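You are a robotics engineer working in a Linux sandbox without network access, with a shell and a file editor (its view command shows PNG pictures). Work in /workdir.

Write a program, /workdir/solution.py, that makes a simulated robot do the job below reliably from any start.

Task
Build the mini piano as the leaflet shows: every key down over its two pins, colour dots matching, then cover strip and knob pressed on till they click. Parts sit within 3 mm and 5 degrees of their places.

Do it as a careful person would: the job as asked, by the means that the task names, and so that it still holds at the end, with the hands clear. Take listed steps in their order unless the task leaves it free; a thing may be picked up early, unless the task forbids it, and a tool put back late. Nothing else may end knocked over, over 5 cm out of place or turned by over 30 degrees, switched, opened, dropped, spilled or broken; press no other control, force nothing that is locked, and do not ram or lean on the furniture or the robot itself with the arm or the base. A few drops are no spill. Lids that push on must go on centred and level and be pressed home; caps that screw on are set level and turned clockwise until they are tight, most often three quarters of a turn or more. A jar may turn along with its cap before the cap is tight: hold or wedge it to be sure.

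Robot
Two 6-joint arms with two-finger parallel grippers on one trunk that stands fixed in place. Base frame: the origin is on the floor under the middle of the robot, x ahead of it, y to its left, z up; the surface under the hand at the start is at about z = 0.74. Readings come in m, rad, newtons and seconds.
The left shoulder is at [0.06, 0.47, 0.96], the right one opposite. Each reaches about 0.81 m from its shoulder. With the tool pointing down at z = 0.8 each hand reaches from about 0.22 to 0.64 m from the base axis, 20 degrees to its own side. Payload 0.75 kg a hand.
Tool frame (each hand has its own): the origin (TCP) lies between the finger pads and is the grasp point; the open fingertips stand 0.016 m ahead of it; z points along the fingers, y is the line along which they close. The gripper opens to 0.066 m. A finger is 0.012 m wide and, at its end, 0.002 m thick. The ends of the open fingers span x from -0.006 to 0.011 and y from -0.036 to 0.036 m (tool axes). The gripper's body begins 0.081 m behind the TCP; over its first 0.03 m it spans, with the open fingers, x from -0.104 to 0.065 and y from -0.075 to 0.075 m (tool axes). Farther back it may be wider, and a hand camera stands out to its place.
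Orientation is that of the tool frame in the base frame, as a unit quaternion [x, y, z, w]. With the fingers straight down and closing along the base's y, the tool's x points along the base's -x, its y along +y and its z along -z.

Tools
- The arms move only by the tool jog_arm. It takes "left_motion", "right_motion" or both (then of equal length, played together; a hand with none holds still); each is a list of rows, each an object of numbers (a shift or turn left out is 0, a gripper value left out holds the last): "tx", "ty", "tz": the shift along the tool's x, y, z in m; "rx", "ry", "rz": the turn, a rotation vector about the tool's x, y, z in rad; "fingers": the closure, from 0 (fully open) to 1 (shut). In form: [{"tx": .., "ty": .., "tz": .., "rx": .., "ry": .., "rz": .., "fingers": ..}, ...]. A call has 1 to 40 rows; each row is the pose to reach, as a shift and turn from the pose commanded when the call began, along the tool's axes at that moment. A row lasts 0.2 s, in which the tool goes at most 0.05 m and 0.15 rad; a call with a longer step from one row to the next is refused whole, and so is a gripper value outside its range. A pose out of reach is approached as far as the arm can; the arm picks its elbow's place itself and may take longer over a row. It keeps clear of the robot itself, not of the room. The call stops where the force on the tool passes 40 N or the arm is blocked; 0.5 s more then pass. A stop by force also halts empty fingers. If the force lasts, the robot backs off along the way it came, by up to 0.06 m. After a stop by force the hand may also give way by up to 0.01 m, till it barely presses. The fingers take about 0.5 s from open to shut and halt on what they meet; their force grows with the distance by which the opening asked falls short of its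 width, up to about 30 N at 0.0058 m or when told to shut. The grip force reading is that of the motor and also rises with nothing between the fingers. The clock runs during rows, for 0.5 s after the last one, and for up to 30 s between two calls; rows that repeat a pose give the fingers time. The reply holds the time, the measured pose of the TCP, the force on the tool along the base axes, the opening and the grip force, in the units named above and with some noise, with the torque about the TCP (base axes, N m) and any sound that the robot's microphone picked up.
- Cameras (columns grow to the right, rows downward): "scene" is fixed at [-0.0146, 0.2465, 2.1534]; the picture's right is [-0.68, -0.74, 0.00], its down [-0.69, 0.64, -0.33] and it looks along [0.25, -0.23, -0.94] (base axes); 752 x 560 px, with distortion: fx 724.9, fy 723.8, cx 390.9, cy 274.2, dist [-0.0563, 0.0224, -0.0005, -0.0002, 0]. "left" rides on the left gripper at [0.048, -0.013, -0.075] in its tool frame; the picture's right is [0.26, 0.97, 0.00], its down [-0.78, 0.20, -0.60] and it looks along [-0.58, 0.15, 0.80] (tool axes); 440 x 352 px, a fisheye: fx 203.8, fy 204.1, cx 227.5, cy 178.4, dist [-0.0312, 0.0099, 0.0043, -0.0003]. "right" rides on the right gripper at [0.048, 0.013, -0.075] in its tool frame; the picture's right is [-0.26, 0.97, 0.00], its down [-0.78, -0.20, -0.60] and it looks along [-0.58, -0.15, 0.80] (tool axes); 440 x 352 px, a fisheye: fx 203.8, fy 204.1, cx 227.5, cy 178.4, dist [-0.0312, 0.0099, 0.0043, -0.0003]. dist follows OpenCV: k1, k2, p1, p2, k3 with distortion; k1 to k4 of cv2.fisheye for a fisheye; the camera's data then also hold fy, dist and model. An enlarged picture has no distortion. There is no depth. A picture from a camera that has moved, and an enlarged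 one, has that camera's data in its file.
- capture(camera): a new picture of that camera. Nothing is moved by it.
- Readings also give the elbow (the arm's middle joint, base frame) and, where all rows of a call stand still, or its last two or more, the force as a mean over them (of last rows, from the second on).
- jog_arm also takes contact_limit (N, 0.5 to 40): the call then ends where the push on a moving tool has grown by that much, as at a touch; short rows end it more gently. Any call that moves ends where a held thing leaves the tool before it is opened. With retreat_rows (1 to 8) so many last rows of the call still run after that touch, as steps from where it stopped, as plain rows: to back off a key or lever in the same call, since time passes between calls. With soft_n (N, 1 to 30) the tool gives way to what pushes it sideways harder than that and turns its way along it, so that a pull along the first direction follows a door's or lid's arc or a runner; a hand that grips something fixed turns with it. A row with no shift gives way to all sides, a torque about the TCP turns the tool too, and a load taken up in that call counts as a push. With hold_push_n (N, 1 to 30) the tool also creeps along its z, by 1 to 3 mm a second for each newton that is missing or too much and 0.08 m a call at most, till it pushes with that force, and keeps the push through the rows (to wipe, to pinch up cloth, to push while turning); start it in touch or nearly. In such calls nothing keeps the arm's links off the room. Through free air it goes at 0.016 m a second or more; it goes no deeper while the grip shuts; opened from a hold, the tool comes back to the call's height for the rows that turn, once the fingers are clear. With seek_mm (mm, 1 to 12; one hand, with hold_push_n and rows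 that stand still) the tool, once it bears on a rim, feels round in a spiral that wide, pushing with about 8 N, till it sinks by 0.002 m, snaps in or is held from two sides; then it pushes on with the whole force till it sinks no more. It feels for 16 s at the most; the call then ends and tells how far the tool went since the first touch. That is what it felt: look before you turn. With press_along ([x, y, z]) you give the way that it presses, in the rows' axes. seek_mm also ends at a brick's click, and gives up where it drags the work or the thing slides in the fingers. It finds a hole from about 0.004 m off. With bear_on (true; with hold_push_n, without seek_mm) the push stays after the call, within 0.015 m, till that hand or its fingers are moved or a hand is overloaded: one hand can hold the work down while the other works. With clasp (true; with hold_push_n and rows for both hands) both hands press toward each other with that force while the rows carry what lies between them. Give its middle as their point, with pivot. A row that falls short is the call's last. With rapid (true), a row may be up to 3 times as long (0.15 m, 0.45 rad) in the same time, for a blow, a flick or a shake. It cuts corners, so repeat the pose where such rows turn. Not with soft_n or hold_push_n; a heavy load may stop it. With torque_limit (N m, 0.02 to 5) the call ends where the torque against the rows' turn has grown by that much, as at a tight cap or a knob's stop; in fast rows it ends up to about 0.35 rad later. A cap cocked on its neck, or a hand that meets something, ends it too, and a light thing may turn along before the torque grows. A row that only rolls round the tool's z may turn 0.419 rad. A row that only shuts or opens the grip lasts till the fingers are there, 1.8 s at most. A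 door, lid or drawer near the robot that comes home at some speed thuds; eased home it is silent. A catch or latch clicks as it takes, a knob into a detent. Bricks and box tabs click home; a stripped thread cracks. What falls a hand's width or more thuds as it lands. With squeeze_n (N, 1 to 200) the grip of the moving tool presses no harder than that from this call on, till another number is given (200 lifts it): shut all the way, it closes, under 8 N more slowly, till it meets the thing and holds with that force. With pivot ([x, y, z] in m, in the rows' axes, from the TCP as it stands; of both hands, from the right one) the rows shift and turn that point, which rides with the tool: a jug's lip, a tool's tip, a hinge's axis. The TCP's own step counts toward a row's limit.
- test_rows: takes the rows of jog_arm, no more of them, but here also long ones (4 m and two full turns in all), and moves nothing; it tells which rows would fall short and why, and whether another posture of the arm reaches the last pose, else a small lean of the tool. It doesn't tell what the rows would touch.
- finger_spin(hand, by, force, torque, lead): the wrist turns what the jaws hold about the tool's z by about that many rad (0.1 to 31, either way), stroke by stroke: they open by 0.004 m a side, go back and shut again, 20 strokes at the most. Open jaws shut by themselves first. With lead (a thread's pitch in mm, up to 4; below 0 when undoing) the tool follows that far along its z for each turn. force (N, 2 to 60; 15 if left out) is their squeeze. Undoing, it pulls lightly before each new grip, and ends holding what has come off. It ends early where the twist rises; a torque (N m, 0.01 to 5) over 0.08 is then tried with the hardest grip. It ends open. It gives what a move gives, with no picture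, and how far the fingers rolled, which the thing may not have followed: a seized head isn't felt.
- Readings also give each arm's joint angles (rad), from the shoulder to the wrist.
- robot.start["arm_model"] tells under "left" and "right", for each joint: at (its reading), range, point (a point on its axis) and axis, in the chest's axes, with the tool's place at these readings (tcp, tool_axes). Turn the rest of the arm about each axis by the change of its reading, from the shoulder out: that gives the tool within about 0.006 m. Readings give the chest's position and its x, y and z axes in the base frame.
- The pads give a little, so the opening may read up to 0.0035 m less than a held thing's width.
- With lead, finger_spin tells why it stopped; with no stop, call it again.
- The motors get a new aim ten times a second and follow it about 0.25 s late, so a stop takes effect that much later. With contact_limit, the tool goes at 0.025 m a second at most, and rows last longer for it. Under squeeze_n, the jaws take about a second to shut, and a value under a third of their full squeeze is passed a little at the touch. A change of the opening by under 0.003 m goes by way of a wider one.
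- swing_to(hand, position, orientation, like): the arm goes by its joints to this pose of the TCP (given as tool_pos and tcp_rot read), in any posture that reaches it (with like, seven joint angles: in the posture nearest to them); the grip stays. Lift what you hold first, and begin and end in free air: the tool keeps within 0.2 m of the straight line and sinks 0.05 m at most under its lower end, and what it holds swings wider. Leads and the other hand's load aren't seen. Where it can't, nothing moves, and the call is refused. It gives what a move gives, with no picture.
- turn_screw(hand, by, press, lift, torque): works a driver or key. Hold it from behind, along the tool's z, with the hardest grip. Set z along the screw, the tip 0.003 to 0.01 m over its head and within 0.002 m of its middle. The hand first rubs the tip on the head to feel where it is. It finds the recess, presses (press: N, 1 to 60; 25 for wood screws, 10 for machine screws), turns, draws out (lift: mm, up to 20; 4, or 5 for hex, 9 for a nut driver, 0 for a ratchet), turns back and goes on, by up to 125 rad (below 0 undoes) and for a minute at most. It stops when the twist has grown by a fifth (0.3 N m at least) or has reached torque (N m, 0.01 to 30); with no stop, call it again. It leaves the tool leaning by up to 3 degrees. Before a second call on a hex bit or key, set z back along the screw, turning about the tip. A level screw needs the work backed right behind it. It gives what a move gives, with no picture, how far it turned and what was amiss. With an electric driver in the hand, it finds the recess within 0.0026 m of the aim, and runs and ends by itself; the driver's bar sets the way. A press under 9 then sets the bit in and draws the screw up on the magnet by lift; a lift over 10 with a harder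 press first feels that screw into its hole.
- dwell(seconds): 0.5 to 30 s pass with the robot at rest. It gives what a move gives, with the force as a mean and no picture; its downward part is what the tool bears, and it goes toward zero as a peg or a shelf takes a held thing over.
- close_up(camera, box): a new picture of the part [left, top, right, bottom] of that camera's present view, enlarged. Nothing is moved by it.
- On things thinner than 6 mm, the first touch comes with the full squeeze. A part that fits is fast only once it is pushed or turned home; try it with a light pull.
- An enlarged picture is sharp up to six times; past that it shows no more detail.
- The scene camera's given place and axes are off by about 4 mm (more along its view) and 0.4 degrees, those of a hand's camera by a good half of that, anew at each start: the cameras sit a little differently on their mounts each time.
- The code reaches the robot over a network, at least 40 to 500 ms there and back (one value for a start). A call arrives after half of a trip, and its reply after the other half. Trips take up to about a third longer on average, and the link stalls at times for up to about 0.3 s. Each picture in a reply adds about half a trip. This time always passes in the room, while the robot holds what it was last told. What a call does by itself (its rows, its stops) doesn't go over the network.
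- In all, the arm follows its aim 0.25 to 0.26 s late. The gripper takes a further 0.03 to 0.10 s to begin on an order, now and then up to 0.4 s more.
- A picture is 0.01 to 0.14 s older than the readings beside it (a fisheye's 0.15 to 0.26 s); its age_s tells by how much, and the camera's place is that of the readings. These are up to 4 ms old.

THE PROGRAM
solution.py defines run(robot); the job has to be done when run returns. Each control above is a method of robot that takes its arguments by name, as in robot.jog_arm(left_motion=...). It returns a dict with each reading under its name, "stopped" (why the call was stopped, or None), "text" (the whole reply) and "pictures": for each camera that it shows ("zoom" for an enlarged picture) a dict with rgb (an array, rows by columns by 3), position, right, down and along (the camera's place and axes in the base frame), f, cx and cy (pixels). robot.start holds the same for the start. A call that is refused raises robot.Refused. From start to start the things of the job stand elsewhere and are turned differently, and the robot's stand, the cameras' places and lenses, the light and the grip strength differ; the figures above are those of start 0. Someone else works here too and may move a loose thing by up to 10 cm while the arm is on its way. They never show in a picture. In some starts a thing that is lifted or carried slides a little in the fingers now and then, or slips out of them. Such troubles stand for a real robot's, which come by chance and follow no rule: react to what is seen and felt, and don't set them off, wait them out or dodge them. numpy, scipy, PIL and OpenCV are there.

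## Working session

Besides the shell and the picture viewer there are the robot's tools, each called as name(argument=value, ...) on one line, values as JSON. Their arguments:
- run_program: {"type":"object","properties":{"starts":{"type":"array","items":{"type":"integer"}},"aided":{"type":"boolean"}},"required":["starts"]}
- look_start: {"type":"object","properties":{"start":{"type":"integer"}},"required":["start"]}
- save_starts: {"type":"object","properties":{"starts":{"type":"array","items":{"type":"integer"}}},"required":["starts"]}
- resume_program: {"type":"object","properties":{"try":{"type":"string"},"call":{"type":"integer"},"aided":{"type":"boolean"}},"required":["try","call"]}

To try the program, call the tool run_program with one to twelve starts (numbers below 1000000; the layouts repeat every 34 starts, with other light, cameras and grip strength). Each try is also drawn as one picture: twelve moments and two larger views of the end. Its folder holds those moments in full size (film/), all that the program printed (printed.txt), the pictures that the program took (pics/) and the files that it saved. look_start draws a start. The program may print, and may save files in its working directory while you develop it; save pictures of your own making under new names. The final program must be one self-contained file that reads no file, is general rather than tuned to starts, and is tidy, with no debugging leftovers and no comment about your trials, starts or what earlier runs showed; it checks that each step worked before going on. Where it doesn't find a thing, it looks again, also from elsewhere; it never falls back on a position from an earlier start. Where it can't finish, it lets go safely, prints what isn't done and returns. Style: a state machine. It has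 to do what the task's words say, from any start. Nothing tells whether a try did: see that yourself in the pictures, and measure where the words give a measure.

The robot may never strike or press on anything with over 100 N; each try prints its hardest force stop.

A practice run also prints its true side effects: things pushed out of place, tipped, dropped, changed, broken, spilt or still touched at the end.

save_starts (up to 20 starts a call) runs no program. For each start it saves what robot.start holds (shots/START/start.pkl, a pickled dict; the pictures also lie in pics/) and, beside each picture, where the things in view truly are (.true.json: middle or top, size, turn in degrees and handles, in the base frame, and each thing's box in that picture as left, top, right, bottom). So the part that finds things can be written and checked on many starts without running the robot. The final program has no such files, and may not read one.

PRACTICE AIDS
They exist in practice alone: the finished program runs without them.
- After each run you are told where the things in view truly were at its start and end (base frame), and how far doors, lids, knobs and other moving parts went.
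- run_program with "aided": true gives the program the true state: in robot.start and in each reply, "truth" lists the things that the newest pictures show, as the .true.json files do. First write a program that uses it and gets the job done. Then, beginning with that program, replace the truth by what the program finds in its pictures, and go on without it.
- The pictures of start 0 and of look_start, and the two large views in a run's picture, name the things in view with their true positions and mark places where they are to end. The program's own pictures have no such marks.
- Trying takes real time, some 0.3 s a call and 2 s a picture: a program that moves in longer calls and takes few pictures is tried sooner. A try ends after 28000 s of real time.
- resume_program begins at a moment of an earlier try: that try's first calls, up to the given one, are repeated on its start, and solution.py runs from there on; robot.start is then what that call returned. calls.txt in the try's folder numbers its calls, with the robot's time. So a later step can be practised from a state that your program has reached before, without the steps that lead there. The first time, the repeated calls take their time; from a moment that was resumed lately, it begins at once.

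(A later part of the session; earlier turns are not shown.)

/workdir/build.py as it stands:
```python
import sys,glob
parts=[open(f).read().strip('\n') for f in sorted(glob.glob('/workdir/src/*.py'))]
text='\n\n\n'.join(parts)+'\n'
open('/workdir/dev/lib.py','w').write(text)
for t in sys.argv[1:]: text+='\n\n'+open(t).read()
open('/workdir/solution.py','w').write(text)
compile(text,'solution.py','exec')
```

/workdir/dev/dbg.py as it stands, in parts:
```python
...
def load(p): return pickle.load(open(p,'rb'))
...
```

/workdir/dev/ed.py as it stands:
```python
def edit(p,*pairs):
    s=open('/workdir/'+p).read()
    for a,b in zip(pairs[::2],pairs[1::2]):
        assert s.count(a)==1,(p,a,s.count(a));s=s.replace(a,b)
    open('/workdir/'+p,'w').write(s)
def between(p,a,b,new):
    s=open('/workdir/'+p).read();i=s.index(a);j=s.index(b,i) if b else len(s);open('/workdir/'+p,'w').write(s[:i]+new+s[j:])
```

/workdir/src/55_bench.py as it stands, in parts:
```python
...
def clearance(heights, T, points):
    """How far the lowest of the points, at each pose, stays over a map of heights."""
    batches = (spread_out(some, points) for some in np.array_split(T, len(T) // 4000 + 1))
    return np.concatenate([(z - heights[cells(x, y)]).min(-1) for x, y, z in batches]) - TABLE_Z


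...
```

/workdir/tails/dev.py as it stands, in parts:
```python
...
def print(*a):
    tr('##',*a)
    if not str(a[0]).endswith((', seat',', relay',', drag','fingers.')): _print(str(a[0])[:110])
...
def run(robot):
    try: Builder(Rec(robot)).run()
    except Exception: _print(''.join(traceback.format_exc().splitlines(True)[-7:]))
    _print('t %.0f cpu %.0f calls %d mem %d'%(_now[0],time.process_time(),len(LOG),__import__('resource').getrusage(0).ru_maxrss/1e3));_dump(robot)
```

run_program(starts=[4,10,22,7,0,28,17,33])

```text
start 4: the program ran to its end; ended at 0 s after 0 calls; force stops 0; side effects: none; picture: runs/018_start4/film.png
truly, at the start (base frame, m): red-dot piano key middle [0.378, 0.11, 0.748], turned -91.0 degrees; orange-dot piano key middle [0.525, -0.488, 0.748], turned -89.0 degrees; yellow-dot piano key middle [0.601, 0.184, 0.748], turned 97.0 degrees; green-dot piano key middle [0.367, 0.181, 0.748], turned -75.0 degrees; teal-dot piano key middle [0.559, -0.331, 0.748], turned -99.0 degrees; blue-dot piano key middle [0.43, 0.041, 0.748], turned -100.0 degrees; purple-dot piano key middle [0.604, 0.115, 0.748], turned -109.0 degrees; pink-dot piano key middle [0.31, -0.352, 0.748], turned 170.0 degrees; black piano key middle [0.386, 0.265, 0.753], turned -87.0 degrees; black piano key middle [0.622, -0.103, 0.753], turned -172.0 degrees; black piano key middle [0.6, 0.289, 0.753], turned -81.0 degrees; black piano key middle [0.378, -0.544, 0.753], turned -104.0 degrees; black piano key middle [0.42, -0.336, 0.753], turned -8.0 degrees; cover strip middle [0.318, -0.122, 0.749], turned -95.0 degrees; volume knob middle [0.663, -0.242, 0.749], turned -80.0 degrees; piano frame middle [0.463, -0.132, 0.768],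 turned -90.0 degrees
truly, at the end (base frame, m): red-dot piano key middle [0.378, 0.11, 0.748], turned -91.0 degrees; orange-dot piano key middle [0.525, -0.488, 0.748], turned -89.0 degrees; yellow-dot piano key middle [0.601, 0.184, 0.748], turned 97.0 degrees; green-dot piano key middle [0.367, 0.181, 0.748], turned -75.0 degrees; teal-dot piano key middle [0.559, -0.331, 0.748], turned -99.0 degrees; blue-dot piano key middle [0.43, 0.041, 0.748], turned -100.0 degrees; purple-dot piano key middle [0.604, 0.115, 0.748], turned -109.0 degrees; pink-dot piano key middle [0.31, -0.352, 0.748], turned 170.0 degrees; black piano key middle [0.386, 0.265, 0.753], turned -87.0 degrees; black piano key middle [0.622, -0.103, 0.753], turned -172.0 degrees; black piano key middle [0.6, 0.289, 0.753], turned -81.0 degrees; black piano key middle [0.378, -0.544, 0.753], turned -104.0 degrees; black piano key middle [0.42, -0.336, 0.753], turned -8.0 degrees; cover strip middle [0.318, -0.122, 0.749], turned -95.0 degrees; volume knob middle [0.663, -0.242, 0.749], turned -80.0 degrees; piano frame middle [0.463, -0.132, 0.768], turned -90.0 degrees
Trouble in survey: CRASH ValueError('zero-dimensional arrays cannot be concatenated')
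Trouble in survey: CRASH ValueError('zero-dimensional arrays cannot be concatenated')
Trouble in survey: CRASH ValueError('zero-dimensional arrays cannot be concatenated')
Trouble in survey: CRASH ValueError('zero-dimensional arrays cannot be concatenated')
Trouble in survey: CRASH ValueError('zero-dimensional arrays cannot be concatenated')
Trouble in survey: CRASH ValueError('zero-dimensional arrays cannot be concatenated')
Trouble in survey: CRASH ValueError('zero-dimensional arrays cannot be concatenated')
Trouble in survey: CRASH ValueError('zero-dimensional arrays cannot be concatenated')
Trouble in survey: CRASH ValueError('zero-dimensional arrays cannot be concatenated')
Trouble in survey: CRASH ValueError('zero-dimensional arrays cannot be concatenated')
Trouble in finish: CRASH ValueError('zero-dimensional arrays cannot be concatenated')
Not fitted: black key, black key, black key, black key, black key, red key, orange key, yellow key, green key,
t 0 cpu 1 calls 0 mem 109

start 10: the program ran to its end; ended at 0 s after 0 calls; force stops 0; side effects: none; picture: runs/018_start10/film.png
truly, at the start (base frame, m): red-dot piano key middle [0.298, 0.159, 0.748], turned -93.0 degrees; orange-dot piano key middle [0.434, -0.386, 0.748], turned 19.0 degrees; yellow-dot piano key middle [0.664, 0.302, 0.748], turned -125.0 degrees; green-dot piano key middle [0.372, 0.28, 0.748], turned -105.0 degrees; teal-dot piano key middle [0.256, -0.182, 0.748], turned 23.0 degrees; blue-dot piano key middle [0.309, 0.094, 0.748], turned -94.0 degrees; purple-dot piano key middle [0.482, 0.144, 0.748], turned -90.0 degrees; pink-dot piano key middle [0.302, -0.38, 0.748], turned -57.0 degrees; black piano key middle [0.308, 0.21, 0.753], turned -98.0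 degrees; black piano key middle [0.45, 0.108, 0.753], turned -88.0 degrees; black piano key middle [0.508, 0.262, 0.753], turned 49.0 degrees; black piano key middle [0.373, -0.261, 0.753], turned 101.0 degrees; black piano key middle [0.624, -0.391, 0.753], turned -72.0 degrees; cover strip middle [0.564, -0.159, 0.749], turned 88.0 degrees; volume knob middle [0.552, -0.33, 0.749], turned -15.0 degrees; piano frame middle [0.413, -0.082, 0.768], turned -90.0 degrees
truly, at the end (base frame, m): red-dot piano key middle [0.298, 0.159, 0.748], turned -93.0 degrees; orange-dot piano key middle [0.434, -0.386, 0.748], turned 19.0 degrees; yellow-dot piano key middle [0.664, 0.302, 0.748], turned -125.0 degrees; green-dot piano key middle [0.372, 0.28, 0.748], turned -105.0 degrees; teal-dot piano key middle [0.256, -0.182, 0.748], turned 23.0 degrees; blue-dot piano key middle [0.309, 0.094, 0.748], turned -94.0 degrees; purple-dot piano key middle [0.482, 0.144, 0.748], turned -90.0 degrees; pink-dot piano key middle [0.302, -0.38, 0.748], turned -57.0 degrees; black piano key middle [0.308, 0.21, 0.753], turned -98.0 degrees; black piano key middle [0.45, 0.108, 0.753], turned -88.0 degrees; black piano key middle [0.508, 0.262, 0.753], turned 49.0 degrees; black piano key middle [0.373, -0.261, 0.753], turned 101.0 degrees; black piano key middle [0.624, -0.391, 0.753], turned -72.0 degrees; cover strip middle [0.564, -0.159, 0.749], turned 88.0 degrees; volume knob middle [0.552, -0.33, 0.749], turned -15.0 degrees; piano frame middle [0.413, -0.082, 0.768], turned -90.0 degrees
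Trouble in survey: CRASH ValueError('zero-dimensional arrays cannot be concatenated')
Trouble in survey: CRASH ValueError('zero-dimensional arrays cannot be concatenated')
Trouble in survey: CRASH ValueError('zero-dimensional arrays cannot be concatenated')
Trouble in survey: CRASH ValueError('zero-dimensional arrays cannot be concatenated')
Trouble in survey: CRASH ValueError('zero-dimensional arrays cannot be concatenated')
Trouble in survey: CRASH ValueError('zero-dimensional arrays cannot be concatenated')
Trouble in survey: CRASH ValueError('zero-dimensional arrays cannot be concatenated')
Trouble in survey: CRASH ValueError('zero-dimensional arrays cannot be concatenated')
Trouble in survey: CRASH ValueError('zero-dimensional arrays cannot be concatenated')
Trouble in survey: CRASH ValueError('zero-dimensional arrays cannot be concatenated')
Trouble in finish: CRASH ValueError('zero-dimensional arrays cannot be concatenated')
Not fitted: black key, black key, black key, black key, black key, red key, orange key, yellow key, green key,
t 0 cpu 2 calls 0 mem 109

start 22: the program ran to its end; ended at 0 s after 0 calls; force stops 0; side effects: none; picture: runs/018_start22/film.png
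truly, at the start (base frame, m): red-dot piano key middle [0.273, 0.262, 0.748], turned 67.0 degrees; orange-dot piano key middle [0.447, -0.305, 0.748], turned -104.0 degrees; yellow-dot piano key middle [0.52, 0.291, 0.748], turned 8.0 degrees; green-dot piano key middle [0.239, 0.154, 0.748], turned -102.0 degrees; teal-dot piano key middle [0.287, -0.376, 0.748], turned -92.0 degrees; blue-dot piano key middle [0.266, 0.076, 0.748], turned -91.0 degrees; purple-dot piano key middle [0.406, 0.171, 0.748], turned -96.0 degrees; pink-dot piano key middle [0.246, -0.29, 0.748], turned -59.0 degrees; black piano key middle [0.508, 0.013, 0.753], turned -126.0 degrees; black piano key middle [0.444, 0.113, 0.753], turned -87.0 degrees; black piano key middle [0.415, 0.276, 0.753], turned -26.0 degrees; black piano key middle [0.49, -0.393, 0.753], turned -79.0 degrees; black piano key middle [0.48, -0.241, 0.753], turned -84.0 degrees; cover strip middle [0.217, -0.082, 0.749], turned -82.0 degrees; volume knob middle [0.535, -0.138, 0.749], turned 171.0 degrees; piano frame middle [0.363, -0.082, 0.768], turned -90.0 degrees
truly, at the end (base frame, m): red-dot piano key middle [0.273, 0.262, 0.748], turned 67.0 degrees; orange-dot piano key middle [0.447, -0.305, 0.748], turned -104.0 degrees; yellow-dot piano key middle [0.52, 0.291, 0.748], turned 8.0 degrees; green-dot piano key middle [0.239, 0.154, 0.748], turned -102.0 degrees; teal-dot piano key middle [0.287, -0.376, 0.748], turned -92.0 degrees; blue-dot piano key middle [0.266, 0.076, 0.748], turned -91.0 degrees; purple-dot piano key middle [0.406, 0.171, 0.748], turned -96.0 degrees; pink-dot piano key middle [0.246, -0.29, 0.748], turned -59.0 degrees; black piano key middle [0.508, 0.013, 0.753],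 turned -126.0 degrees; black piano key middle [0.444, 0.113, 0.753], turned -87.0 degrees; black piano key middle [0.415, 0.276, 0.753], turned -26.0 degrees; black piano key middle [0.49, -0.393, 0.753], turned -79.0 degrees; black piano key middle [0.48, -0.241, 0.753], turned -84.0 degrees; cover strip middle [0.217, -0.082, 0.749], turned -82.0 degrees; volume knob middle [0.535, -0.138, 0.749], turned 171.0 degrees; piano frame middle [0.363, -0.082, 0.768], turned -90.0 degrees
Trouble in survey: CRASH ValueError('zero-dimensional arrays cannot be concatenated')
Trouble in survey: CRASH ValueError('zero-dimensional arrays cannot be concatenated')
Trouble in survey: CRASH ValueError('zero-dimensional arrays cannot be concatenated')
Trouble in survey: CRASH ValueError('zero-dimensional arrays cannot be concatenated')
Trouble in survey: CRASH ValueError('zero-dimensional arrays cannot be concatenated')
Trouble in survey: CRASH ValueError('zero-dimensional arrays cannot be concatenated')
Trouble in survey: CRASH ValueError('zero-dimensional arrays cannot be concatenated')
Trouble in survey: CRASH ValueError('zero-dimensional arrays cannot be concatenated')
Trouble in survey: CRASH ValueError('zero-dimensional arrays cannot be concatenated')
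Trouble in survey: CRASH ValueError('zero-dimensional arrays cannot be concatenated')
Trouble in finish: CRASH ValueError('zero-dimensional arrays cannot be concatenated')
Not fitted: black key, black key, black key, black key, black key, red key, orange key, yellow key, green key,
t 0 cpu 2 calls 0 mem 109

start 7: the program ran to its end; ended at 0 s after 0 calls; force stops 0; side effects: none; picture: runs/018_start7/film.png
truly, at the start (base frame, m): red-dot piano key middle [0.339, 0.16, 0.748], turned -90.0 degrees; orange-dot piano key middle [0.621, -0.418, 0.748], turned -95.0 degrees; yellow-dot piano key middle [0.639, 0.243, 0.748], turned 87.0 degrees; green-dot piano key middle [0.336, 0.255, 0.748], turned -155.0 degrees; teal-dot piano key middle [0.46, -0.358, 0.748], turned -94.0 degrees; blue-dot piano key middle [0.358, 0.1, 0.748], turned -81.0 degrees; purple-dot piano key middle [0.447, 0.306, 0.748], turned -22.0 degrees; pink-dot piano key middle [0.375, -0.48, 0.748], turned 42.0 degrees; black piano key middle [0.667, 0.199, 0.753], turned -94.0 degrees; black piano key middle [0.516, 0.134, 0.753], turned 115.0 degrees; black piano key middle [0.588, -0.026, 0.753], turned -155.0 degrees; black piano key middle [0.367, -0.28, 0.753], turned 70.0 degrees; black piano key middle [0.484, -0.302, 0.753], turned 77.0 degrees; cover strip middle [0.309, -0.1, 0.749], turned -82.0 degrees; volume knob middle [0.621, -0.179, 0.749], turned 91.0 degrees; piano frame middle [0.463, -0.082, 0.768], turned -90.0 degrees
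truly, at the end (base frame, m): red-dot piano key middle [0.339, 0.16, 0.748], turned -90.0 degrees; orange-dot piano key middle [0.621, -0.418, 0.748], turned -95.0 degrees; yellow-dot piano key middle [0.639, 0.243, 0.748], turned 87.0 degrees; green-dot piano key middle [0.336, 0.255, 0.748], turned -155.0 degrees; teal-dot piano key middle [0.46, -0.358, 0.748], turned -94.0 degrees; blue-dot piano key middle [0.358, 0.1, 0.748], turned -81.0 degrees; purple-dot piano key middle [0.447, 0.306, 0.748], turned -22.0 degrees; pink-dot piano key middle [0.375, -0.48, 0.748], turned 42.0 degrees; black piano key middle [0.667, 0.199, 0.753], turned -94.0 degrees; black piano key middle [0.516, 0.134, 0.753], turned 115.0 degrees; black piano key middle [0.588, -0.026, 0.753], turned -155.0 degrees; black piano key middle [0.367, -0.28, 0.753], turned 70.0 degrees; black piano key middle [0.484, -0.302, 0.753], turned 77.0 degrees; cover strip middle [0.309, -0.1, 0.749], turned -82.0 degrees; volume knob middle [0.621, -0.179, 0.749], turned 91.0 degrees; piano frame middle [0.463, -0.082, 0.768], turned -90.0 degrees
Trouble in survey: CRASH ValueError('zero-dimensional arrays cannot be concatenated')
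Trouble in survey: CRASH ValueError('zero-dimensional arrays cannot be concatenated')
Trouble in survey: CRASH ValueError('zero-dimensional arrays cannot be concatenated')
Trouble in survey: CRASH ValueError('zero-dimensional arrays cannot be concatenated')
Trouble in survey: CRASH ValueError('zero-dimensional arrays cannot be concatenated')
Trouble in survey: CRASH ValueError('zero-dimensional arrays cannot be concatenated')
Trouble in survey: CRASH ValueError('zero-dimensional arrays cannot be concatenated')
Trouble in survey: CRASH ValueError('zero-dimensional arrays cannot be concatenated')
Trouble in survey: CRASH ValueError('zero-dimensional arrays cannot be concatenated')
Trouble in survey: CRASH ValueError('zero-dimensional arrays cannot be concatenated')
Trouble in finish: CRASH ValueError('zero-dimensional arrays cannot be concatenated')
Not fitted: black key, black key, black key, black key, black key, red key, orange key, yellow key, green key,
t 0 cpu 1 calls 0 mem 109

start 0: the program ran to its end; ended at 0 s after 0 calls; force stops 0; side effects: none; picture: runs/018_start0/film.png
truly, at the start (base frame, m): red-dot piano key middle [0.237, 0.063, 0.748], turned -82.0 degrees; orange-dot piano key middle [0.415, -0.424, 0.748], turned -96.0 degrees; yellow-dot piano key middle [0.52, 0.209, 0.748], turned 4.0 degrees; green-dot piano key middle [0.333, 0.185, 0.748], turned -98.0 degrees; teal-dot piano key middle [0.353, -0.601, 0.748], turned 135.0 degrees; blue-dot piano key middle [0.295, -0.017, 0.748], turned -82.0 degrees; purple-dot piano key middle [0.489, 0.073, 0.748], turned 79.0 degrees; pink-dot piano key middle [0.266, -0.398, 0.748], turned -55.0 degrees; black piano key middle [0.323, 0.115, 0.753], turned -79.0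 degrees; black piano key middle [0.544, -0.117, 0.753], turned 18.0 degrees; black piano key middle [0.481, -0.095, 0.753], turned -164.0 degrees; black piano key middle [0.539, -0.487, 0.753], turned -117.0 degrees; black piano key middle [0.474, -0.334, 0.753], turned -86.0 degrees; cover strip middle [0.237, -0.185, 0.749], turned -87.0 degrees; volume knob middle [0.326, -0.511, 0.749], turned 125.0 degrees; piano frame middle [0.363, -0.182, 0.768], turned -90.0 degrees
truly, at the end (base frame, m): red-dot piano key middle [0.237, 0.063, 0.748], turned -82.0 degrees; orange-dot piano key middle [0.415, -0.424, 0.748], turned -96.0 degrees; yellow-dot piano key middle [0.52, 0.209, 0.748], turned 4.0 degrees; green-dot piano key middle [0.333, 0.185, 0.748], turned -98.0 degrees; teal-dot piano key middle [0.353, -0.601, 0.748], turned 135.0 degrees; blue-dot piano key middle [0.295, -0.017, 0.748], turned -82.0 degrees; purple-dot piano key middle [0.489, 0.073, 0.748], turned 79.0 degrees; pink-dot piano key middle [0.266, -0.398, 0.748], turned -55.0 degrees; black piano key middle [0.323, 0.115, 0.753], turned -79.0 degrees; black piano key middle [0.544, -0.117, 0.753], turned 18.0 degrees; black piano key middle [0.481, -0.095, 0.753], turned -164.0 degrees; black piano key middle [0.539, -0.487, 0.753], turned -117.0 degrees; black piano key middle [0.474, -0.334, 0.753], turned -86.0 degrees; cover strip middle [0.237, -0.185, 0.749], turned -87.0 degrees; volume knob middle [0.326, -0.511, 0.749], turned 125.0 degrees; piano frame middle [0.363, -0.182, 0.768], turned -90.0 degrees
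Trouble in survey: CRASH ValueError('zero-dimensional arrays cannot be concatenated')
Trouble in survey: CRASH ValueError('zero-dimensional arrays cannot be concatenated')
Trouble in survey: CRASH ValueError('zero-dimensional arrays cannot be concatenated')
Trouble in survey: CRASH ValueError('zero-dimensional arrays cannot be concatenated')
Trouble in survey: CRASH ValueError('zero-dimensional arrays cannot be concatenated')
Trouble in survey: CRASH ValueError('zero-dimensional arrays cannot be concatenated')
Trouble in survey: CRASH ValueError('zero-dimensional arrays cannot be concatenated')
Trouble in survey: CRASH ValueError('zero-dimensional arrays cannot be concatenated')
Trouble in survey: CRASH ValueError('zero-dimensional arrays cannot be concatenated')
Trouble in survey: CRASH ValueError('zero-dimensional arrays cannot be concatenated')
Trouble in finish: CRASH ValueError('zero-dimensional arrays cannot be concatenated')
Not fitted: black key, black key, black key, black key, black key, red key, orange key, yellow key, green key,
t 0 cpu 2 calls 0 mem 109

start 28: the program ran to its end; ended at 0 s after 0 calls; force stops 0; side effects: none; picture: runs/018_start28/film.png
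truly, at the start (base frame, m): red-dot piano key middle [0.518, 0.296, 0.748], turned 86.0 degrees; orange-dot piano key middle [0.59, -0.404, 0.748], turned -104.0 degrees; yellow-dot piano key middle [0.564, 0.218, 0.748], turned -65.0 degrees; green-dot piano key middle [0.29, 0.215, 0.748], turned -79.0 degrees; teal-dot piano key middle [0.415, -0.528, 0.748], turned 120.0 degrees; blue-dot piano key middle [0.294, 0.05, 0.748], turned 99.0 degrees; purple-dot piano key middle [0.521, 0.088, 0.748], turned -87.0 degrees; pink-dot piano key middle [0.422, -0.354, 0.748], turned -140.0 degrees; black piano key middle [0.378, 0.151, 0.753], turned -68.0 degrees; black piano key middle [0.433, 0.03, 0.753], turned -102.0 degrees; black piano key middle [0.546, 0.134, 0.753], turned -87.0 degrees; black piano key middle [0.561, -0.198, 0.753], turned -38.0 degrees; black piano key middle [0.545, -0.309, 0.753], turned -102.0 degrees; cover strip middle [0.27, -0.121, 0.749], turned -80.0 degrees; volume knob middle [0.257, -0.271, 0.749], turned 73.0 degrees; memory stick box middle [0.285, 0.315, 0.748], turned -8.0 degrees
truly, at the end (base frame, m): red-dot piano key middle [0.518, 0.296, 0.748], turned 86.0 degrees; orange-dot piano key middle [0.59, -0.404, 0.748], turned -104.0 degrees; yellow-dot piano key middle [0.564, 0.218, 0.748], turned -65.0 degrees; green-dot piano key middle [0.29, 0.215, 0.748], turned -79.0 degrees; teal-dot piano key middle [0.415, -0.528, 0.748], turned 120.0 degrees; blue-dot piano key middle [0.294, 0.05, 0.748], turned 99.0 degrees; purple-dot piano key middle [0.521, 0.088, 0.748], turned -87.0 degrees; pink-dot piano key middle [0.422, -0.354, 0.748], turned -140.0 degrees; black piano key middle [0.378, 0.151, 0.753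], turned -68.0 degrees; black piano key middle [0.433, 0.03, 0.753], turned -102.0 degrees; black piano key middle [0.546, 0.134, 0.753], turned -87.0 degrees; black piano key middle [0.561, -0.198, 0.753], turned -38.0 degrees; black piano key middle [0.545, -0.309, 0.753], turned -102.0 degrees; cover strip middle [0.27, -0.121, 0.749], turned -80.0 degrees; volume knob middle [0.257, -0.271, 0.749], turned 73.0 degrees; memory stick box middle [0.285, 0.315, 0.748], turned -8.0 degrees
Trouble in survey: CRASH ValueError('zero-dimensional arrays cannot be concatenated')
Trouble in survey: CRASH ValueError('zero-dimensional arrays cannot be concatenated')
Trouble in survey: CRASH ValueError('zero-dimensional arrays cannot be concatenated')
Trouble in survey: CRASH ValueError('zero-dimensional arrays cannot be concatenated')
Trouble in survey: CRASH ValueError('zero-dimensional arrays cannot be concatenated')
Trouble in survey: CRASH ValueError('zero-dimensional arrays cannot be concatenated')
Trouble in survey: CRASH ValueError('zero-dimensional arrays cannot be concatenated')
Trouble in survey: CRASH ValueError('zero-dimensional arrays cannot be concatenated')
Trouble in survey: CRASH ValueError('zero-dimensional arrays cannot be concatenated')
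Trouble in survey: CRASH ValueError('zero-dimensional arrays cannot be concatenated')
Trouble in finish: CRASH ValueError('zero-dimensional arrays cannot be concatenated')
Not fitted: black key, black key, black key, black key, black key, red key, orange key, yellow key, green key,
t 0 cpu 1 calls 0 mem 109

start 17: the program ran to its end; ended at 0 s after 0 calls; force stops 0; side effects: none; picture: runs/018_start17/film.png
truly, at the start (base frame, m): red-dot piano key middle [0.342, 0.163, 0.748], turned -83.0 degrees; orange-dot piano key middle [0.609, -0.284, 0.748], turned -82.0 degrees; yellow-dot piano key middle [0.674, 0.232, 0.748], turned 171.0 degrees; green-dot piano key middle [0.345, 0.254, 0.748], turned -103.0 degrees; teal-dot piano key middle [0.369, -0.405, 0.748], turned 81.0 degrees; blue-dot piano key middle [0.437, 0.082, 0.748], turned -95.0 degrees; purple-dot piano key middle [0.517, 0.318, 0.748], turned -25.0 degrees; pink-dot piano key middle [0.356, -0.34, 0.748], turned -90.0 degrees; black piano key middle [0.361, 0.312, 0.753], turned 88.0 degrees; black piano key middle [0.611, 0.078, 0.753], turned -33.0 degrees; black piano key middle [0.533, 0.184, 0.753], turned -32.0 degrees; black piano key middle [0.464, -0.297, 0.753], turned 89.0 degrees; black piano key middle [0.571, -0.353, 0.753], turned 67.0 degrees; cover strip middle [0.317, -0.052, 0.749], turned 91.0 degrees; volume knob middle [0.589, -0.441, 0.749], turned -99.0 degrees; piano frame middle [0.463, -0.082, 0.768], turned -90.0 degrees
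truly, at the end (base frame, m): red-dot piano key middle [0.342, 0.163, 0.748], turned -83.0 degrees; orange-dot piano key middle [0.609, -0.284, 0.748], turned -82.0 degrees; yellow-dot piano key middle [0.674, 0.232, 0.748], turned 171.0 degrees; green-dot piano key middle [0.345, 0.254, 0.748], turned -103.0 degrees; teal-dot piano key middle [0.369, -0.405, 0.748], turned 81.0 degrees; blue-dot piano key middle [0.437, 0.082, 0.748], turned -95.0 degrees; purple-dot piano key middle [0.517, 0.318, 0.748], turned -25.0 degrees; pink-dot piano key middle [0.356, -0.34, 0.748], turned -90.0 degrees; black piano key middle [0.361, 0.312, 0.753], turned 88.0 degrees; black piano key middle [0.611, 0.078, 0.753], turned -33.0 degrees; black piano key middle [0.533, 0.184, 0.753], turned -32.0 degrees; black piano key middle [0.464, -0.297, 0.753], turned 89.0 degrees; black piano key middle [0.571, -0.353, 0.753], turned 67.0 degrees; cover strip middle [0.317, -0.052, 0.749], turned 91.0 degrees; volume knob middle [0.589, -0.441, 0.749], turned -99.0 degrees; piano frame middle [0.463, -0.082, 0.768], turned -90.0 degrees
Trouble in survey: CRASH ValueError('zero-dimensional arrays cannot be concatenated')
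Trouble in survey: CRASH ValueError('zero-dimensional arrays cannot be concatenated')
Trouble in survey: CRASH ValueError('zero-dimensional arrays cannot be concatenated')
Trouble in survey: CRASH ValueError('zero-dimensional arrays cannot be concatenated')
Trouble in survey: CRASH ValueError('zero-dimensional arrays cannot be concatenated')
Trouble in survey: CRASH ValueError('zero-dimensional arrays cannot be concatenated')
Trouble in survey: CRASH ValueError('zero-dimensional arrays cannot be concatenated')
Trouble in survey: CRASH ValueError('zero-dimensional arrays cannot be concatenated')
Trouble in survey: CRASH ValueError('zero-dimensional arrays cannot be concatenated')
Trouble in survey: CRASH ValueError('zero-dimensional arrays cannot be concatenated')
Trouble in finish: CRASH ValueError('zero-dimensional arrays cannot be concatenated')
Not fitted: black key, black key, black key, black key, black key, red key, orange key, yellow key, green key,
t 0 cpu 2 calls 0 mem 109

start 33: the program ran to its end; ended at 0 s after 0 calls; force stops 0; side effects: none; picture: runs/018_start33/film.png
truly, at the start (base frame, m): red-dot piano key middle [0.346, 0.066, 0.748], turned -75.0 degrees; orange-dot piano key middle [0.619, -0.428, 0.748], turned -97.0 degrees; yellow-dot piano key middle [0.518, 0.202, 0.748], turned 12.0 degrees; green-dot piano key middle [0.45, 0.197, 0.748], turned 0.0 degrees; teal-dot piano key middle [0.353, -0.498, 0.748], turned -125.0 degrees; blue-dot piano key middle [0.345, -0.012, 0.748], turned -92.0 degrees; purple-dot piano key middle [0.607, 0.053, 0.748], turned -99.0 degrees; pink-dot piano key middle [0.321, -0.266, 0.748], turned -10.0 degrees; black piano key middle [0.307, -0.097, 0.753], turned 168.0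 degrees; black piano key middle [0.571, -0.017, 0.753], turned -98.0 degrees; black piano key middle [0.632, 0.141, 0.753], turned -122.0 degrees; black piano key middle [0.469, -0.353, 0.753], turned -100.0 degrees; black piano key middle [0.484, -0.415, 0.753], turned 96.0 degrees; cover strip middle [0.599, -0.188, 0.749], turned 98.0 degrees; volume knob middle [0.561, -0.359, 0.749], turned -142.0 degrees; memory stick box middle [0.335, 0.265, 0.748], turned -8.0 degrees
truly, at the end (base frame, m): red-dot piano key middle [0.346, 0.066, 0.748], turned -75.0 degrees; orange-dot piano key middle [0.619, -0.428, 0.748], turned -97.0 degrees; yellow-dot piano key middle [0.518, 0.202, 0.748], turned 12.0 degrees; green-dot piano key middle [0.45, 0.197, 0.748], turned 0.0 degrees; teal-dot piano key middle [0.353, -0.498, 0.748], turned -125.0 degrees; blue-dot piano key middle [0.345, -0.012, 0.748], turned -92.0 degrees; purple-dot piano key middle [0.607, 0.053, 0.748], turned -99.0 degrees; pink-dot piano key middle [0.321, -0.266, 0.748], turned -10.0 degrees; black piano key middle [0.307, -0.097, 0.753], turned 168.0 degrees; black piano key middle [0.571, -0.017, 0.753], turned -98.0 degrees; black piano key middle [0.632, 0.141, 0.753], turned -122.0 degrees; black piano key middle [0.469, -0.353, 0.753], turned -100.0 degrees; black piano key middle [0.484, -0.415, 0.753], turned 96.0 degrees; cover strip middle [0.599, -0.188, 0.749], turned 98.0 degrees; volume knob middle [0.561, -0.359, 0.749], turned -142.0 degrees; memory stick box middle [0.335, 0.265, 0.748], turned -8.0 degrees
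Trouble in survey: CRASH ValueError('zero-dimensional arrays cannot be concatenated')
Trouble in survey: CRASH ValueError('zero-dimensional arrays cannot be concatenated')
Trouble in survey: CRASH ValueError('zero-dimensional arrays cannot be concatenated')
Trouble in survey: CRASH ValueError('zero-dimensional arrays cannot be concatenated')
Trouble in survey: CRASH ValueError('zero-dimensional arrays cannot be concatenated')
Trouble in survey: CRASH ValueError('zero-dimensional arrays cannot be concatenated')
Trouble in survey: CRASH ValueError('zero-dimensional arrays cannot be concatenated')
Trouble in survey: CRASH ValueError('zero-dimensional arrays cannot be concatenated')
Trouble in survey: CRASH ValueError('zero-dimensional arrays cannot be concatenated')
Trouble in survey: CRASH ValueError('zero-dimensional arrays cannot be concatenated')
Trouble in finish: CRASH ValueError('zero-dimensional arrays cannot be concatenated')
Not fitted: black key, black key, black key, black key, black key, red key, orange key, yellow key, green key,
t 0 cpu 1 calls 0 mem 109
```

```bash
cd /workdir; export OMP_NUM_THREADS=1; python3 - <<'E'
import sys; sys.path.insert(0,'dev')
from ed import *
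edit('src/55_bench.py','np.array_split(T, len(T) // 4000 + 1)','np.array_split(T.reshape(-1, 4, 4), len(T) // 4000 + 1)')
E
python3 build.py tails/dev.py
cat > tmp/smoke.py <<'E'
# smoke test: kinematic fake robot, pictures replayed from a log (nearest posture). python3 tmp/smoke.py RUN maxcalls
import sys,os,pickle,glob,importlib.util,numpy as np,cv2
d=sorted(glob.glob('/workdir/runs/%s*'%sys.argv[1]))[0];st,log=pickle.load(open(d+'/log.pkl','rb'))
os.makedirs('/workdir/tmp/smoke',exist_ok=True);os.chdir('/workdir/tmp/smoke')
sp=importlib.util.spec_from_file_location('S','/workdir/solution.py');S=importlib.util.module_from_spec(sp);sp.loader.exec_module(S)
class Done(BaseException): pass
class R:
    class Refused(Exception): pass
    start=st;i=0;n=0
    def __getattr__(s,name):
        def f(**k):
            s.n+=1
            if s.n>int(sys.argv[2]): raise Done
            key=lambda n,k:(n,k.get('camera'),k.get('hand'),'left_motion' in k)
            order=list(range(s.i,len(log)))+list(range(s.i))
            j=next(j for j in order if key(log[j][0],log[j][1])==key(name,k))
            if j-s.i<4 and j>=s.i: s.i=j+1
            r=dict(log[j][2])
            if r.get('pictures'): r['pictures']={c:{**p,'rgb':cv2.imdecode(p['rgb'],1)} for c,p in r['pictures'].items()}
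            return r
        return f
try: S.run(R())
except Done: print('smoke done')
E
python3 tmp/smoke.py 017 300; grep -c . tmp/smoke/trace.txt; grep -E '##|CRASH' tmp/smoke/trace.txt | head -20
```

```text
Trouble in survey: the right hand does not see the frame
Trouble in grasp: the black key is not under the hand
smoke done
294
[72] 108s ## Trouble in survey: the right hand does not see the frame
[95] 234s ## black key: left arm, relay
[108] 149s ## black key: right arm, relay
[238] 264s ## black key: left arm, relay
[248] 285s ## Trouble in grasp: the black key is not under the hand
```

run_program(starts=[4,10,22,7,0,28])

```text
start 4: the program ran to its end; ended at 1244 s after 577 calls; force stops 0; side effects: none; picture: runs/019_start4/film.png
truly, at the start (base frame, m): red-dot piano key middle [0.378, 0.11, 0.748], turned -91.0 degrees; orange-dot piano key middle [0.525, -0.488, 0.748], turned -89.0 degrees; yellow-dot piano key middle [0.601, 0.184, 0.748], turned 97.0 degrees; green-dot piano key middle [0.367, 0.181, 0.748], turned -75.0 degrees; teal-dot piano key middle [0.559, -0.331, 0.748], turned -99.0 degrees; blue-dot piano key middle [0.43, 0.041, 0.748], turned -100.0 degrees; purple-dot piano key middle [0.604, 0.115, 0.748], turned -109.0 degrees; pink-dot piano key middle [0.31, -0.352, 0.748], turned 170.0 degrees; black piano key middle [0.386, 0.265, 0.753], turned -87.0 degrees; black piano key middle [0.622, -0.103, 0.753], turned -172.0 degrees; black piano key middle [0.6, 0.289, 0.753], turned -81.0 degrees; black piano key middle [0.378, -0.544, 0.753], turned -104.0 degrees; black piano key middle [0.42, -0.336, 0.753], turned -8.0 degrees; cover strip middle [0.318, -0.122, 0.749], turned -95.0 degrees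; volume knob middle [0.663, -0.242, 0.749], turned -80.0 degrees; piano frame middle [0.463, -0.132, 0.768], turned -90.0 degrees
truly, at the end (base frame, m): red-dot piano key middle [0.464, -0.064, 0.768], turned -90.0 degrees; orange-dot piano key middle [0.464, -0.088, 0.768], turned -90.0 degrees; yellow-dot piano key middle [0.464, -0.111, 0.768], turned -90.0 degrees; green-dot piano key middle [0.464, -0.135, 0.768], turned -90.0 degrees; teal-dot piano key middle [0.464, -0.158, 0.768], turned -90.0 degrees; blue-dot piano key middle [0.464, -0.182, 0.768], turned -91.0 degrees; purple-dot piano key middle [0.464, -0.206, 0.768], turned -90.0 degrees; pink-dot piano key middle [0.464, -0.229, 0.768], turned -90.0 degrees; black piano key middle [0.484, -0.102, 0.773], turned -90.0 degrees; black piano key middle [0.485, -0.143, 0.773], turned -90.0 degrees; black piano key middle [0.485, -0.074, 0.773], turned -91.0 degrees; black piano key middle [0.484, -0.17, 0.773], turned -90.0 degrees; black piano key middle [0.485, -0.197, 0.773], turned -90.0 degrees; cover strip middle [0.523, -0.147, 0.787], turned 90.0 degrees; volume knob middle [0.431, -0.028, 0.795], turned -105.0 degrees; brown mailer right front ear middle [0.322, 0.51, 0.741], turned to -0.0 degrees (shut 90.0, open 0.0)
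truly, parts that move: brown mailer right front ear turns from 90 (shut) to 0 (open) degrees: -0 at the start, -0 to -0 on the way, -0 at the end
The piano is built.
t 1244 cpu 132 calls 577 mem 318

start 10: the program ran to its end; ended at 1181 s after 636 calls; force stops 0; side effects: none; picture: runs/019_start10/film.png
truly, at the start (base frame, m): red-dot piano key middle [0.298, 0.159, 0.748], turned -93.0 degrees; orange-dot piano key middle [0.434, -0.386, 0.748], turned 19.0 degrees; yellow-dot piano key middle [0.664, 0.302, 0.748], turned -125.0 degrees; green-dot piano key middle [0.372, 0.28, 0.748], turned -105.0 degrees; teal-dot piano key middle [0.256, -0.182, 0.748], turned 23.0 degrees; blue-dot piano key middle [0.309, 0.094, 0.748], turned -94.0 degrees; purple-dot piano key middle [0.482, 0.144, 0.748], turned -90.0 degrees; pink-dot piano key middle [0.302, -0.38, 0.748], turned -57.0 degrees; black piano key middle [0.308, 0.21, 0.753], turned -98.0 degrees; black piano key middle [0.45, 0.108, 0.753], turned -88.0 degrees; black piano key middle [0.508, 0.262, 0.753], turned 49.0 degrees; black piano key middle [0.373, -0.261, 0.753], turned 101.0 degrees; black piano key middle [0.624, -0.391, 0.753], turned -72.0 degrees; cover strip middle [0.564, -0.159, 0.749], turned 88.0 degrees; volume knob middle [0.552, -0.33, 0.749], turned -15.0 degrees; piano frame middle [0.413, -0.082, 0.768], turned -90.0 degrees
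truly, at the end (base frame, m): red-dot piano key middle [0.413, -0.014, 0.768], turned -90.0 degrees; orange-dot piano key middle [0.413, -0.037, 0.768], turned -90.0 degrees; yellow-dot piano key middle [0.413, -0.061, 0.768], turned -89.0 degrees; green-dot piano key middle [0.414, -0.085, 0.768], turned -90.0 degrees; teal-dot piano key middle [0.413, -0.108, 0.768], turned -90.0 degrees; blue-dot piano key middle [0.309, 0.094, 0.748], turned -94.0 degrees; purple-dot piano key middle [0.413, -0.155, 0.768], turned -90.0 degrees; pink-dot piano key middle [0.413, -0.179, 0.768], turned -90.0 degrees; black piano key middle [0.434, -0.052, 0.773], turned -89.0 degrees; black piano key middle [0.434, -0.092, 0.773], turned -90.0 degrees; black piano key middle [0.434, -0.023, 0.773], turned -90.0 degrees; black piano key middle [0.434, -0.119, 0.773], turned -90.0 degrees; black piano key middle [0.434, -0.146, 0.773], turned -90.0 degrees; cover strip middle [0.473, -0.096, 0.787], turned 90.0 degrees; volume knob middle [0.379, 0.023, 0.795], turned -171.0 degrees; brown mailer right inner wall middle [0.365, 0.463, 0.741], turned to 0.0 degrees (shut 90.0, open 0.0)
truly, parts that move: brown mailer right inner wall turns from 90 (shut) to 0 (open) degrees: 0 at the start, 0 to 0 on the way, 0 at the end
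Trouble in lower: the black key does not go over its pins
Trouble in grasp: the fingers do not get down round the blue key
Trouble in grasp: the fingers do not get down round the blue key
Trouble in grasp: the fingers do not get down round the blue key
Trouble in grasp: the fingers do not get down round the blue key
DEV skip
Trouble in grasp: the right arm was stopped: stopped in row 10 (right hand): the held thing left the tool; the
The piano is built.
t 1181 cpu 146 calls 636 mem 294

start 22: the program ran to its end; ended at 639 s after 280 calls; force stops 0; side effects: none; picture: runs/019_start22/film.png
truly, at the start (base frame, m): red-dot piano key middle [0.273, 0.262, 0.748], turned 67.0 degrees; orange-dot piano key middle [0.447, -0.305, 0.748], turned -104.0 degrees; yellow-dot piano key middle [0.52, 0.291, 0.748], turned 8.0 degrees; green-dot piano key middle [0.239, 0.154, 0.748], turned -102.0 degrees; teal-dot piano key middle [0.287, -0.376, 0.748], turned -92.0 degrees; blue-dot piano key middle [0.266, 0.076, 0.748], turned -91.0 degrees; purple-dot piano key middle [0.406, 0.171, 0.748], turned -96.0 degrees; pink-dot piano key middle [0.246, -0.29, 0.748], turned -59.0 degrees; black piano key middle [0.508, 0.013, 0.753], turned -126.0 degrees; black piano key middle [0.444, 0.113, 0.753], turned -87.0 degrees; black piano key middle [0.415, 0.276, 0.753], turned -26.0 degrees; black piano key middle [0.49, -0.393, 0.753], turned -79.0 degrees; black piano key middle [0.48, -0.241, 0.753], turned -84.0 degrees; cover strip middle [0.217, -0.082, 0.749], turned -82.0 degrees; volume knob middle [0.535, -0.138, 0.749], turned 171.0 degrees; piano frame middle [0.363, -0.082, 0.768], turned -90.0 degrees
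truly, at the end (base frame, m): red-dot piano key middle [0.273, 0.262, 0.748], turned 67.0 degrees; orange-dot piano key middle [0.447, -0.305, 0.748], turned -104.0 degrees; yellow-dot piano key middle [0.52, 0.291, 0.748], turned 8.0 degrees; green-dot piano key middle [0.239, 0.154, 0.748], turned -102.0 degrees; teal-dot piano key middle [0.287, -0.376, 0.748], turned -92.0 degrees; blue-dot piano key middle [0.266, 0.076, 0.748], turned -91.0 degrees; purple-dot piano key middle [0.406, 0.171, 0.748], turned -96.0 degrees; pink-dot piano key middle [0.246, -0.29, 0.748], turned -59.0 degrees; black piano key middle [0.384, -0.094, 0.773], turned -90.0 degrees; black piano key middle [0.384, -0.052, 0.773], turned -89.0 degrees; black piano key middle [0.385, -0.024, 0.773], turned -90.0 degrees; black piano key middle [0.384, -0.147, 0.773], turned -90.0 degrees; black piano key middle [0.384, -0.121, 0.773], turned -90.0 degrees; cover strip middle [0.217, -0.082, 0.749], turned -82.0 degrees; volume knob middle [0.535, -0.138, 0.749], turned 171.0 degrees; brown mailer right inner wall middle [0.315, 0.463, 0.741], turned to 0.0 degrees (shut 90.0, open 0.0)
truly, parts that move: brown mailer right inner wall turns from 90 (shut) to 0 (open) degrees: 0 at the start, 0 to 0 on the way, 0 at the end; brown mailer right wall top turns from 90 (shut) to 0 (open) degrees: 0 at the start, 0 to 0 on the way, 0 at the end
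The black key is not down on its seat.
Not fitted: black key, red key, orange key, yellow key, green key, teal key, blue key, purple key, pink key, c
t 639 cpu 140 calls 280 mem 336

start 7: the program ran to its end; ended at 1456 s after 774 calls; force stops 0; side effects: none; picture: runs/019_start7/film.png
truly, at the start (base frame, m): red-dot piano key middle [0.339, 0.16, 0.748], turned -90.0 degrees; orange-dot piano key middle [0.621, -0.418, 0.748], turned -95.0 degrees; yellow-dot piano key middle [0.639, 0.243, 0.748], turned 87.0 degrees; green-dot piano key middle [0.336, 0.255, 0.748], turned -155.0 degrees; teal-dot piano key middle [0.46, -0.358, 0.748], turned -94.0 degrees; blue-dot piano key middle [0.358, 0.1, 0.748], turned -81.0 degrees; purple-dot piano key middle [0.447, 0.306, 0.748], turned -22.0 degrees; pink-dot piano key middle [0.375, -0.48, 0.748], turned 42.0 degrees; black piano key middle [0.667, 0.199, 0.753], turned -94.0 degrees; black piano key middle [0.516, 0.134, 0.753], turned 115.0 degrees; black piano key middle [0.588, -0.026, 0.753], turned -155.0 degrees; black piano key middle [0.367, -0.28, 0.753], turned 70.0 degrees; black piano key middle [0.484, -0.302, 0.753], turned 77.0 degrees; cover strip middle [0.309, -0.1, 0.749], turned -82.0 degrees; volume knob middle [0.621, -0.179, 0.749], turned 91.0 degrees; piano frame middle [0.463, -0.082, 0.768], turned -90.0 degrees
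truly, at the end (base frame, m): red-dot piano key middle [0.339, 0.16, 0.748], turned -90.0 degrees; orange-dot piano key middle [0.463, -0.038, 0.768], turned -91.0 degrees; yellow-dot piano key middle [0.59, 0.295, 0.748], turned 0.0 degrees; green-dot piano key middle [0.463, -0.085, 0.768], turned -90.0 degrees; teal-dot piano key middle [0.464, -0.108, 0.768], turned -91.0 degrees; blue-dot piano key middle [0.463, -0.132, 0.768], turned -90.0 degrees; purple-dot piano key middle [0.463, -0.155, 0.768], turned -90.0 degrees; pink-dot piano key middle [0.463, -0.179, 0.768], turned -90.0 degrees; black piano key middle [0.484, -0.024, 0.773], turned -90.0 degrees; black piano key middle [0.484, -0.052, 0.773], turned -91.0 degrees; black piano key middle [0.484, -0.093, 0.773], turned -91.0 degrees; black piano key middle [0.484, -0.12, 0.773], turned -90.0 degrees; black piano key middle [0.484, -0.147, 0.773], turned -90.0 degrees; cover strip middle [0.523, -0.097, 0.787], turned 90.0 degrees; volume knob middle [0.43, 0.022, 0.795], turned 4.0 degrees; brown mailer right front ear middle [0.322, 0.56, 0.741], turned to -0.0 degrees (shut 90.0, open 0.0)
truly, parts that move: brown mailer right front ear turns from 90 (shut) to 0 (open) degrees: -0 at the start, -0 to -0 on the way, -0 at the end
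Trouble in lower: the black key does not go over its pins
The black key is not down on its seat.
DEV skip
Trouble in grasp: the left arm was stopped: out of reach
Trouble in grasp: the left arm was stopped: out of reach
Trouble in grasp: the left arm was stopped: out of reach
Trouble in grasp: the left arm was stopped: out of reach
DEV skip
DEV skip
Trouble in lower: the knob does not go over its pins
The piano is built.
t 1456 cpu 227 calls 774 mem 326

start 0: the program ran to its end; ended at 1472 s after 720 calls; force stops 0; side effects: none; picture: runs/019_start0/film.png
truly, at the start (base frame, m): red-dot piano key middle [0.237, 0.063, 0.748], turned -82.0 degrees; orange-dot piano key middle [0.415, -0.424, 0.748], turned -96.0 degrees; yellow-dot piano key middle [0.52, 0.209, 0.748], turned 4.0 degrees; green-dot piano key middle [0.333, 0.185, 0.748], turned -98.0 degrees; teal-dot piano key middle [0.353, -0.601, 0.748], turned 135.0 degrees; blue-dot piano key middle [0.295, -0.017, 0.748], turned -82.0 degrees; purple-dot piano key middle [0.489, 0.073, 0.748], turned 79.0 degrees; pink-dot piano key middle [0.266, -0.398, 0.748], turned -55.0 degrees; black piano key middle [0.323, 0.115, 0.753], turned -79.0 degrees; black piano key middle [0.544, -0.117, 0.753], turned 18.0 degrees; black piano key middle [0.481, -0.095, 0.753], turned -164.0 degrees; black piano key middle [0.539, -0.487, 0.753], turned -117.0 degrees; black piano key middle [0.474, -0.334, 0.753], turned -86.0 degrees; cover strip middle [0.237, -0.185, 0.749], turned -87.0 degrees; volume knob middle [0.326, -0.511, 0.749], turned 125.0 degrees; piano frame middle [0.363, -0.182, 0.768], turned -90.0 degrees
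truly, at the end (base frame, m): red-dot piano key middle [0.361, -0.115, 0.768], turned -90.0 degrees; orange-dot piano key middle [0.361, -0.139, 0.768], turned -91.0 degrees; yellow-dot piano key middle [0.361, -0.162, 0.768], turned -90.0 degrees; green-dot piano key middle [0.361, -0.186, 0.768], turned -90.0 degrees; teal-dot piano key middle [0.361, -0.209, 0.768], turned -91.0 degrees; blue-dot piano key middle [0.36, -0.233, 0.768], turned -91.0 degrees; purple-dot piano key middle [0.36, -0.256, 0.768], turned -91.0 degrees; pink-dot piano key middle [0.36, -0.28, 0.768], turned -90.0 degrees; black piano key middle [0.382, -0.124, 0.773], turned -91.0 degrees; black piano key middle [0.382, -0.153, 0.773], turned -91.0 degrees; black piano key middle [0.381, -0.194, 0.773], turned -90.0 degrees; black piano key middle [0.493, -0.22, 0.753], turned -167.0 degrees; black piano key middle [0.381, -0.221, 0.773], turned -91.0 degrees; cover strip middle [0.42, -0.198, 0.787], turned 90.0 degrees; volume knob middle [0.328, -0.078, 0.795], turned 104.0 degrees; brown mailer right outer wall middle [0.315, 0.444, 0.741], turned to -0.0 degrees (shut 90.0, open 0.0)
truly, parts that move: brown mailer right outer wall turns from 90 (shut) to 0 (open) degrees: -0 at the start, -0 to -0 on the way, -0 at the end; brown mailer right inner wall turns from 90 (shut) to 0 (open) degrees: 0 at the start, 0 to 0 on the way, 0 at the end; brown mailer right wall top turns from 90 (shut) to 0 (open) degrees: 0 at the start, 0 to 0 on the way, 0 at the end
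Trouble in grasp: the right arm was stopped: out of reach
Trouble in grasp: the right arm was stopped: out of reach
The black key is not down on its seat.
DEV skip
Trouble in lower: the black key does not go over its pins
Trouble in lower: the black key does not go over its pins
Trouble in lower: the black key does not go over its pins
DEV skip
The piano is built.
t 1472 cpu 173 calls 720 mem 326

start 28: the program ran to its end; ended at 1577 s after 680 calls; force stops 0; side effects: none; picture: runs/019_start28/film.png
truly, at the start (base frame, m): red-dot piano key middle [0.518, 0.296, 0.748], turned 86.0 degrees; orange-dot piano key middle [0.59, -0.404, 0.748], turned -104.0 degrees; yellow-dot piano key middle [0.564, 0.218, 0.748], turned -65.0 degrees; green-dot piano key middle [0.29, 0.215, 0.748], turned -79.0 degrees; teal-dot piano key middle [0.415, -0.528, 0.748], turned 120.0 degrees; blue-dot piano key middle [0.294, 0.05, 0.748], turned 99.0 degrees; purple-dot piano key middle [0.521, 0.088, 0.748], turned -87.0 degrees; pink-dot piano key middle [0.422, -0.354, 0.748], turned -140.0 degrees; black piano key middle [0.378, 0.151, 0.753], turned -68.0 degrees; black piano key middle [0.433, 0.03, 0.753], turned -102.0 degrees; black piano key middle [0.546, 0.134, 0.753], turned -87.0 degrees; black piano key middle [0.561, -0.198, 0.753], turned -38.0 degrees; black piano key middle [0.545, -0.309, 0.753], turned -102.0 degrees; cover strip middle [0.27, -0.121, 0.749], turned -80.0 degrees; volume knob middle [0.257, -0.271, 0.749], turned 73.0 degrees; memory stick box middle [0.285, 0.315, 0.748], turned -8.0 degrees
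truly, at the end (base frame, m): red-dot piano key middle [0.413, -0.064, 0.768], turned -90.0 degrees; orange-dot piano key middle [0.414, -0.088, 0.768], turned -91.0 degrees; yellow-dot piano key middle [0.414, -0.112, 0.768], turned -90.0 degrees; green-dot piano key middle [0.414, -0.135, 0.768], turned -90.0 degrees; teal-dot piano key middle [0.413, -0.158, 0.768], turned -90.0 degrees; blue-dot piano key middle [0.414, -0.182, 0.768], turned -90.0 degrees; purple-dot piano key middle [0.414, -0.205, 0.768], turned -90.0 degrees; pink-dot piano key middle [0.414, -0.229, 0.768], turned -90.0 degrees; black piano key middle [0.284, 0.115, 0.753], turned -44.0 degrees; black piano key middle [0.434, -0.197, 0.773], turned -90.0 degrees; black piano key middle [0.434, -0.17, 0.773], turned -90.0 degrees; black piano key middle [0.434, -0.074, 0.773], turned -90.0 degrees; black piano key middle [0.435, -0.102, 0.773], turned -90.0 degrees; cover strip middle [0.473, -0.147, 0.787], turned -90.0 degrees; volume knob middle [0.38, -0.028, 0.795], turned 149.0 degrees; brown mailer right front ear middle [0.272, 0.51, 0.741], turned to -0.0 degrees (shut 90.0, open 0.0)
truly, parts that move: brown mailer right front ear turns from 90 (shut) to 0 (open) degrees: -0 at the start, -0 to -0 on the way, -0 at the end; brown mailer right outer wall turns from 90 (shut) to 0 (open) degrees: -0 at the start, -0 to -0 on the way, -0 at the end; brown mailer right inner wall turns from 90 (shut) to 0 (open) degrees: 0 at the start, 0 to 0 on the way, 0 at the end
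Trouble in grasp: the right arm was stopped: out of reach
Trouble in grasp: the right arm was stopped: out of reach
DEV skip
Trouble in lower: the yellow key does not go over its pins
Trouble in grasp: the knob is not under the hand
The piano is built.
t 1576 cpu 200 calls 680 mem 295
```

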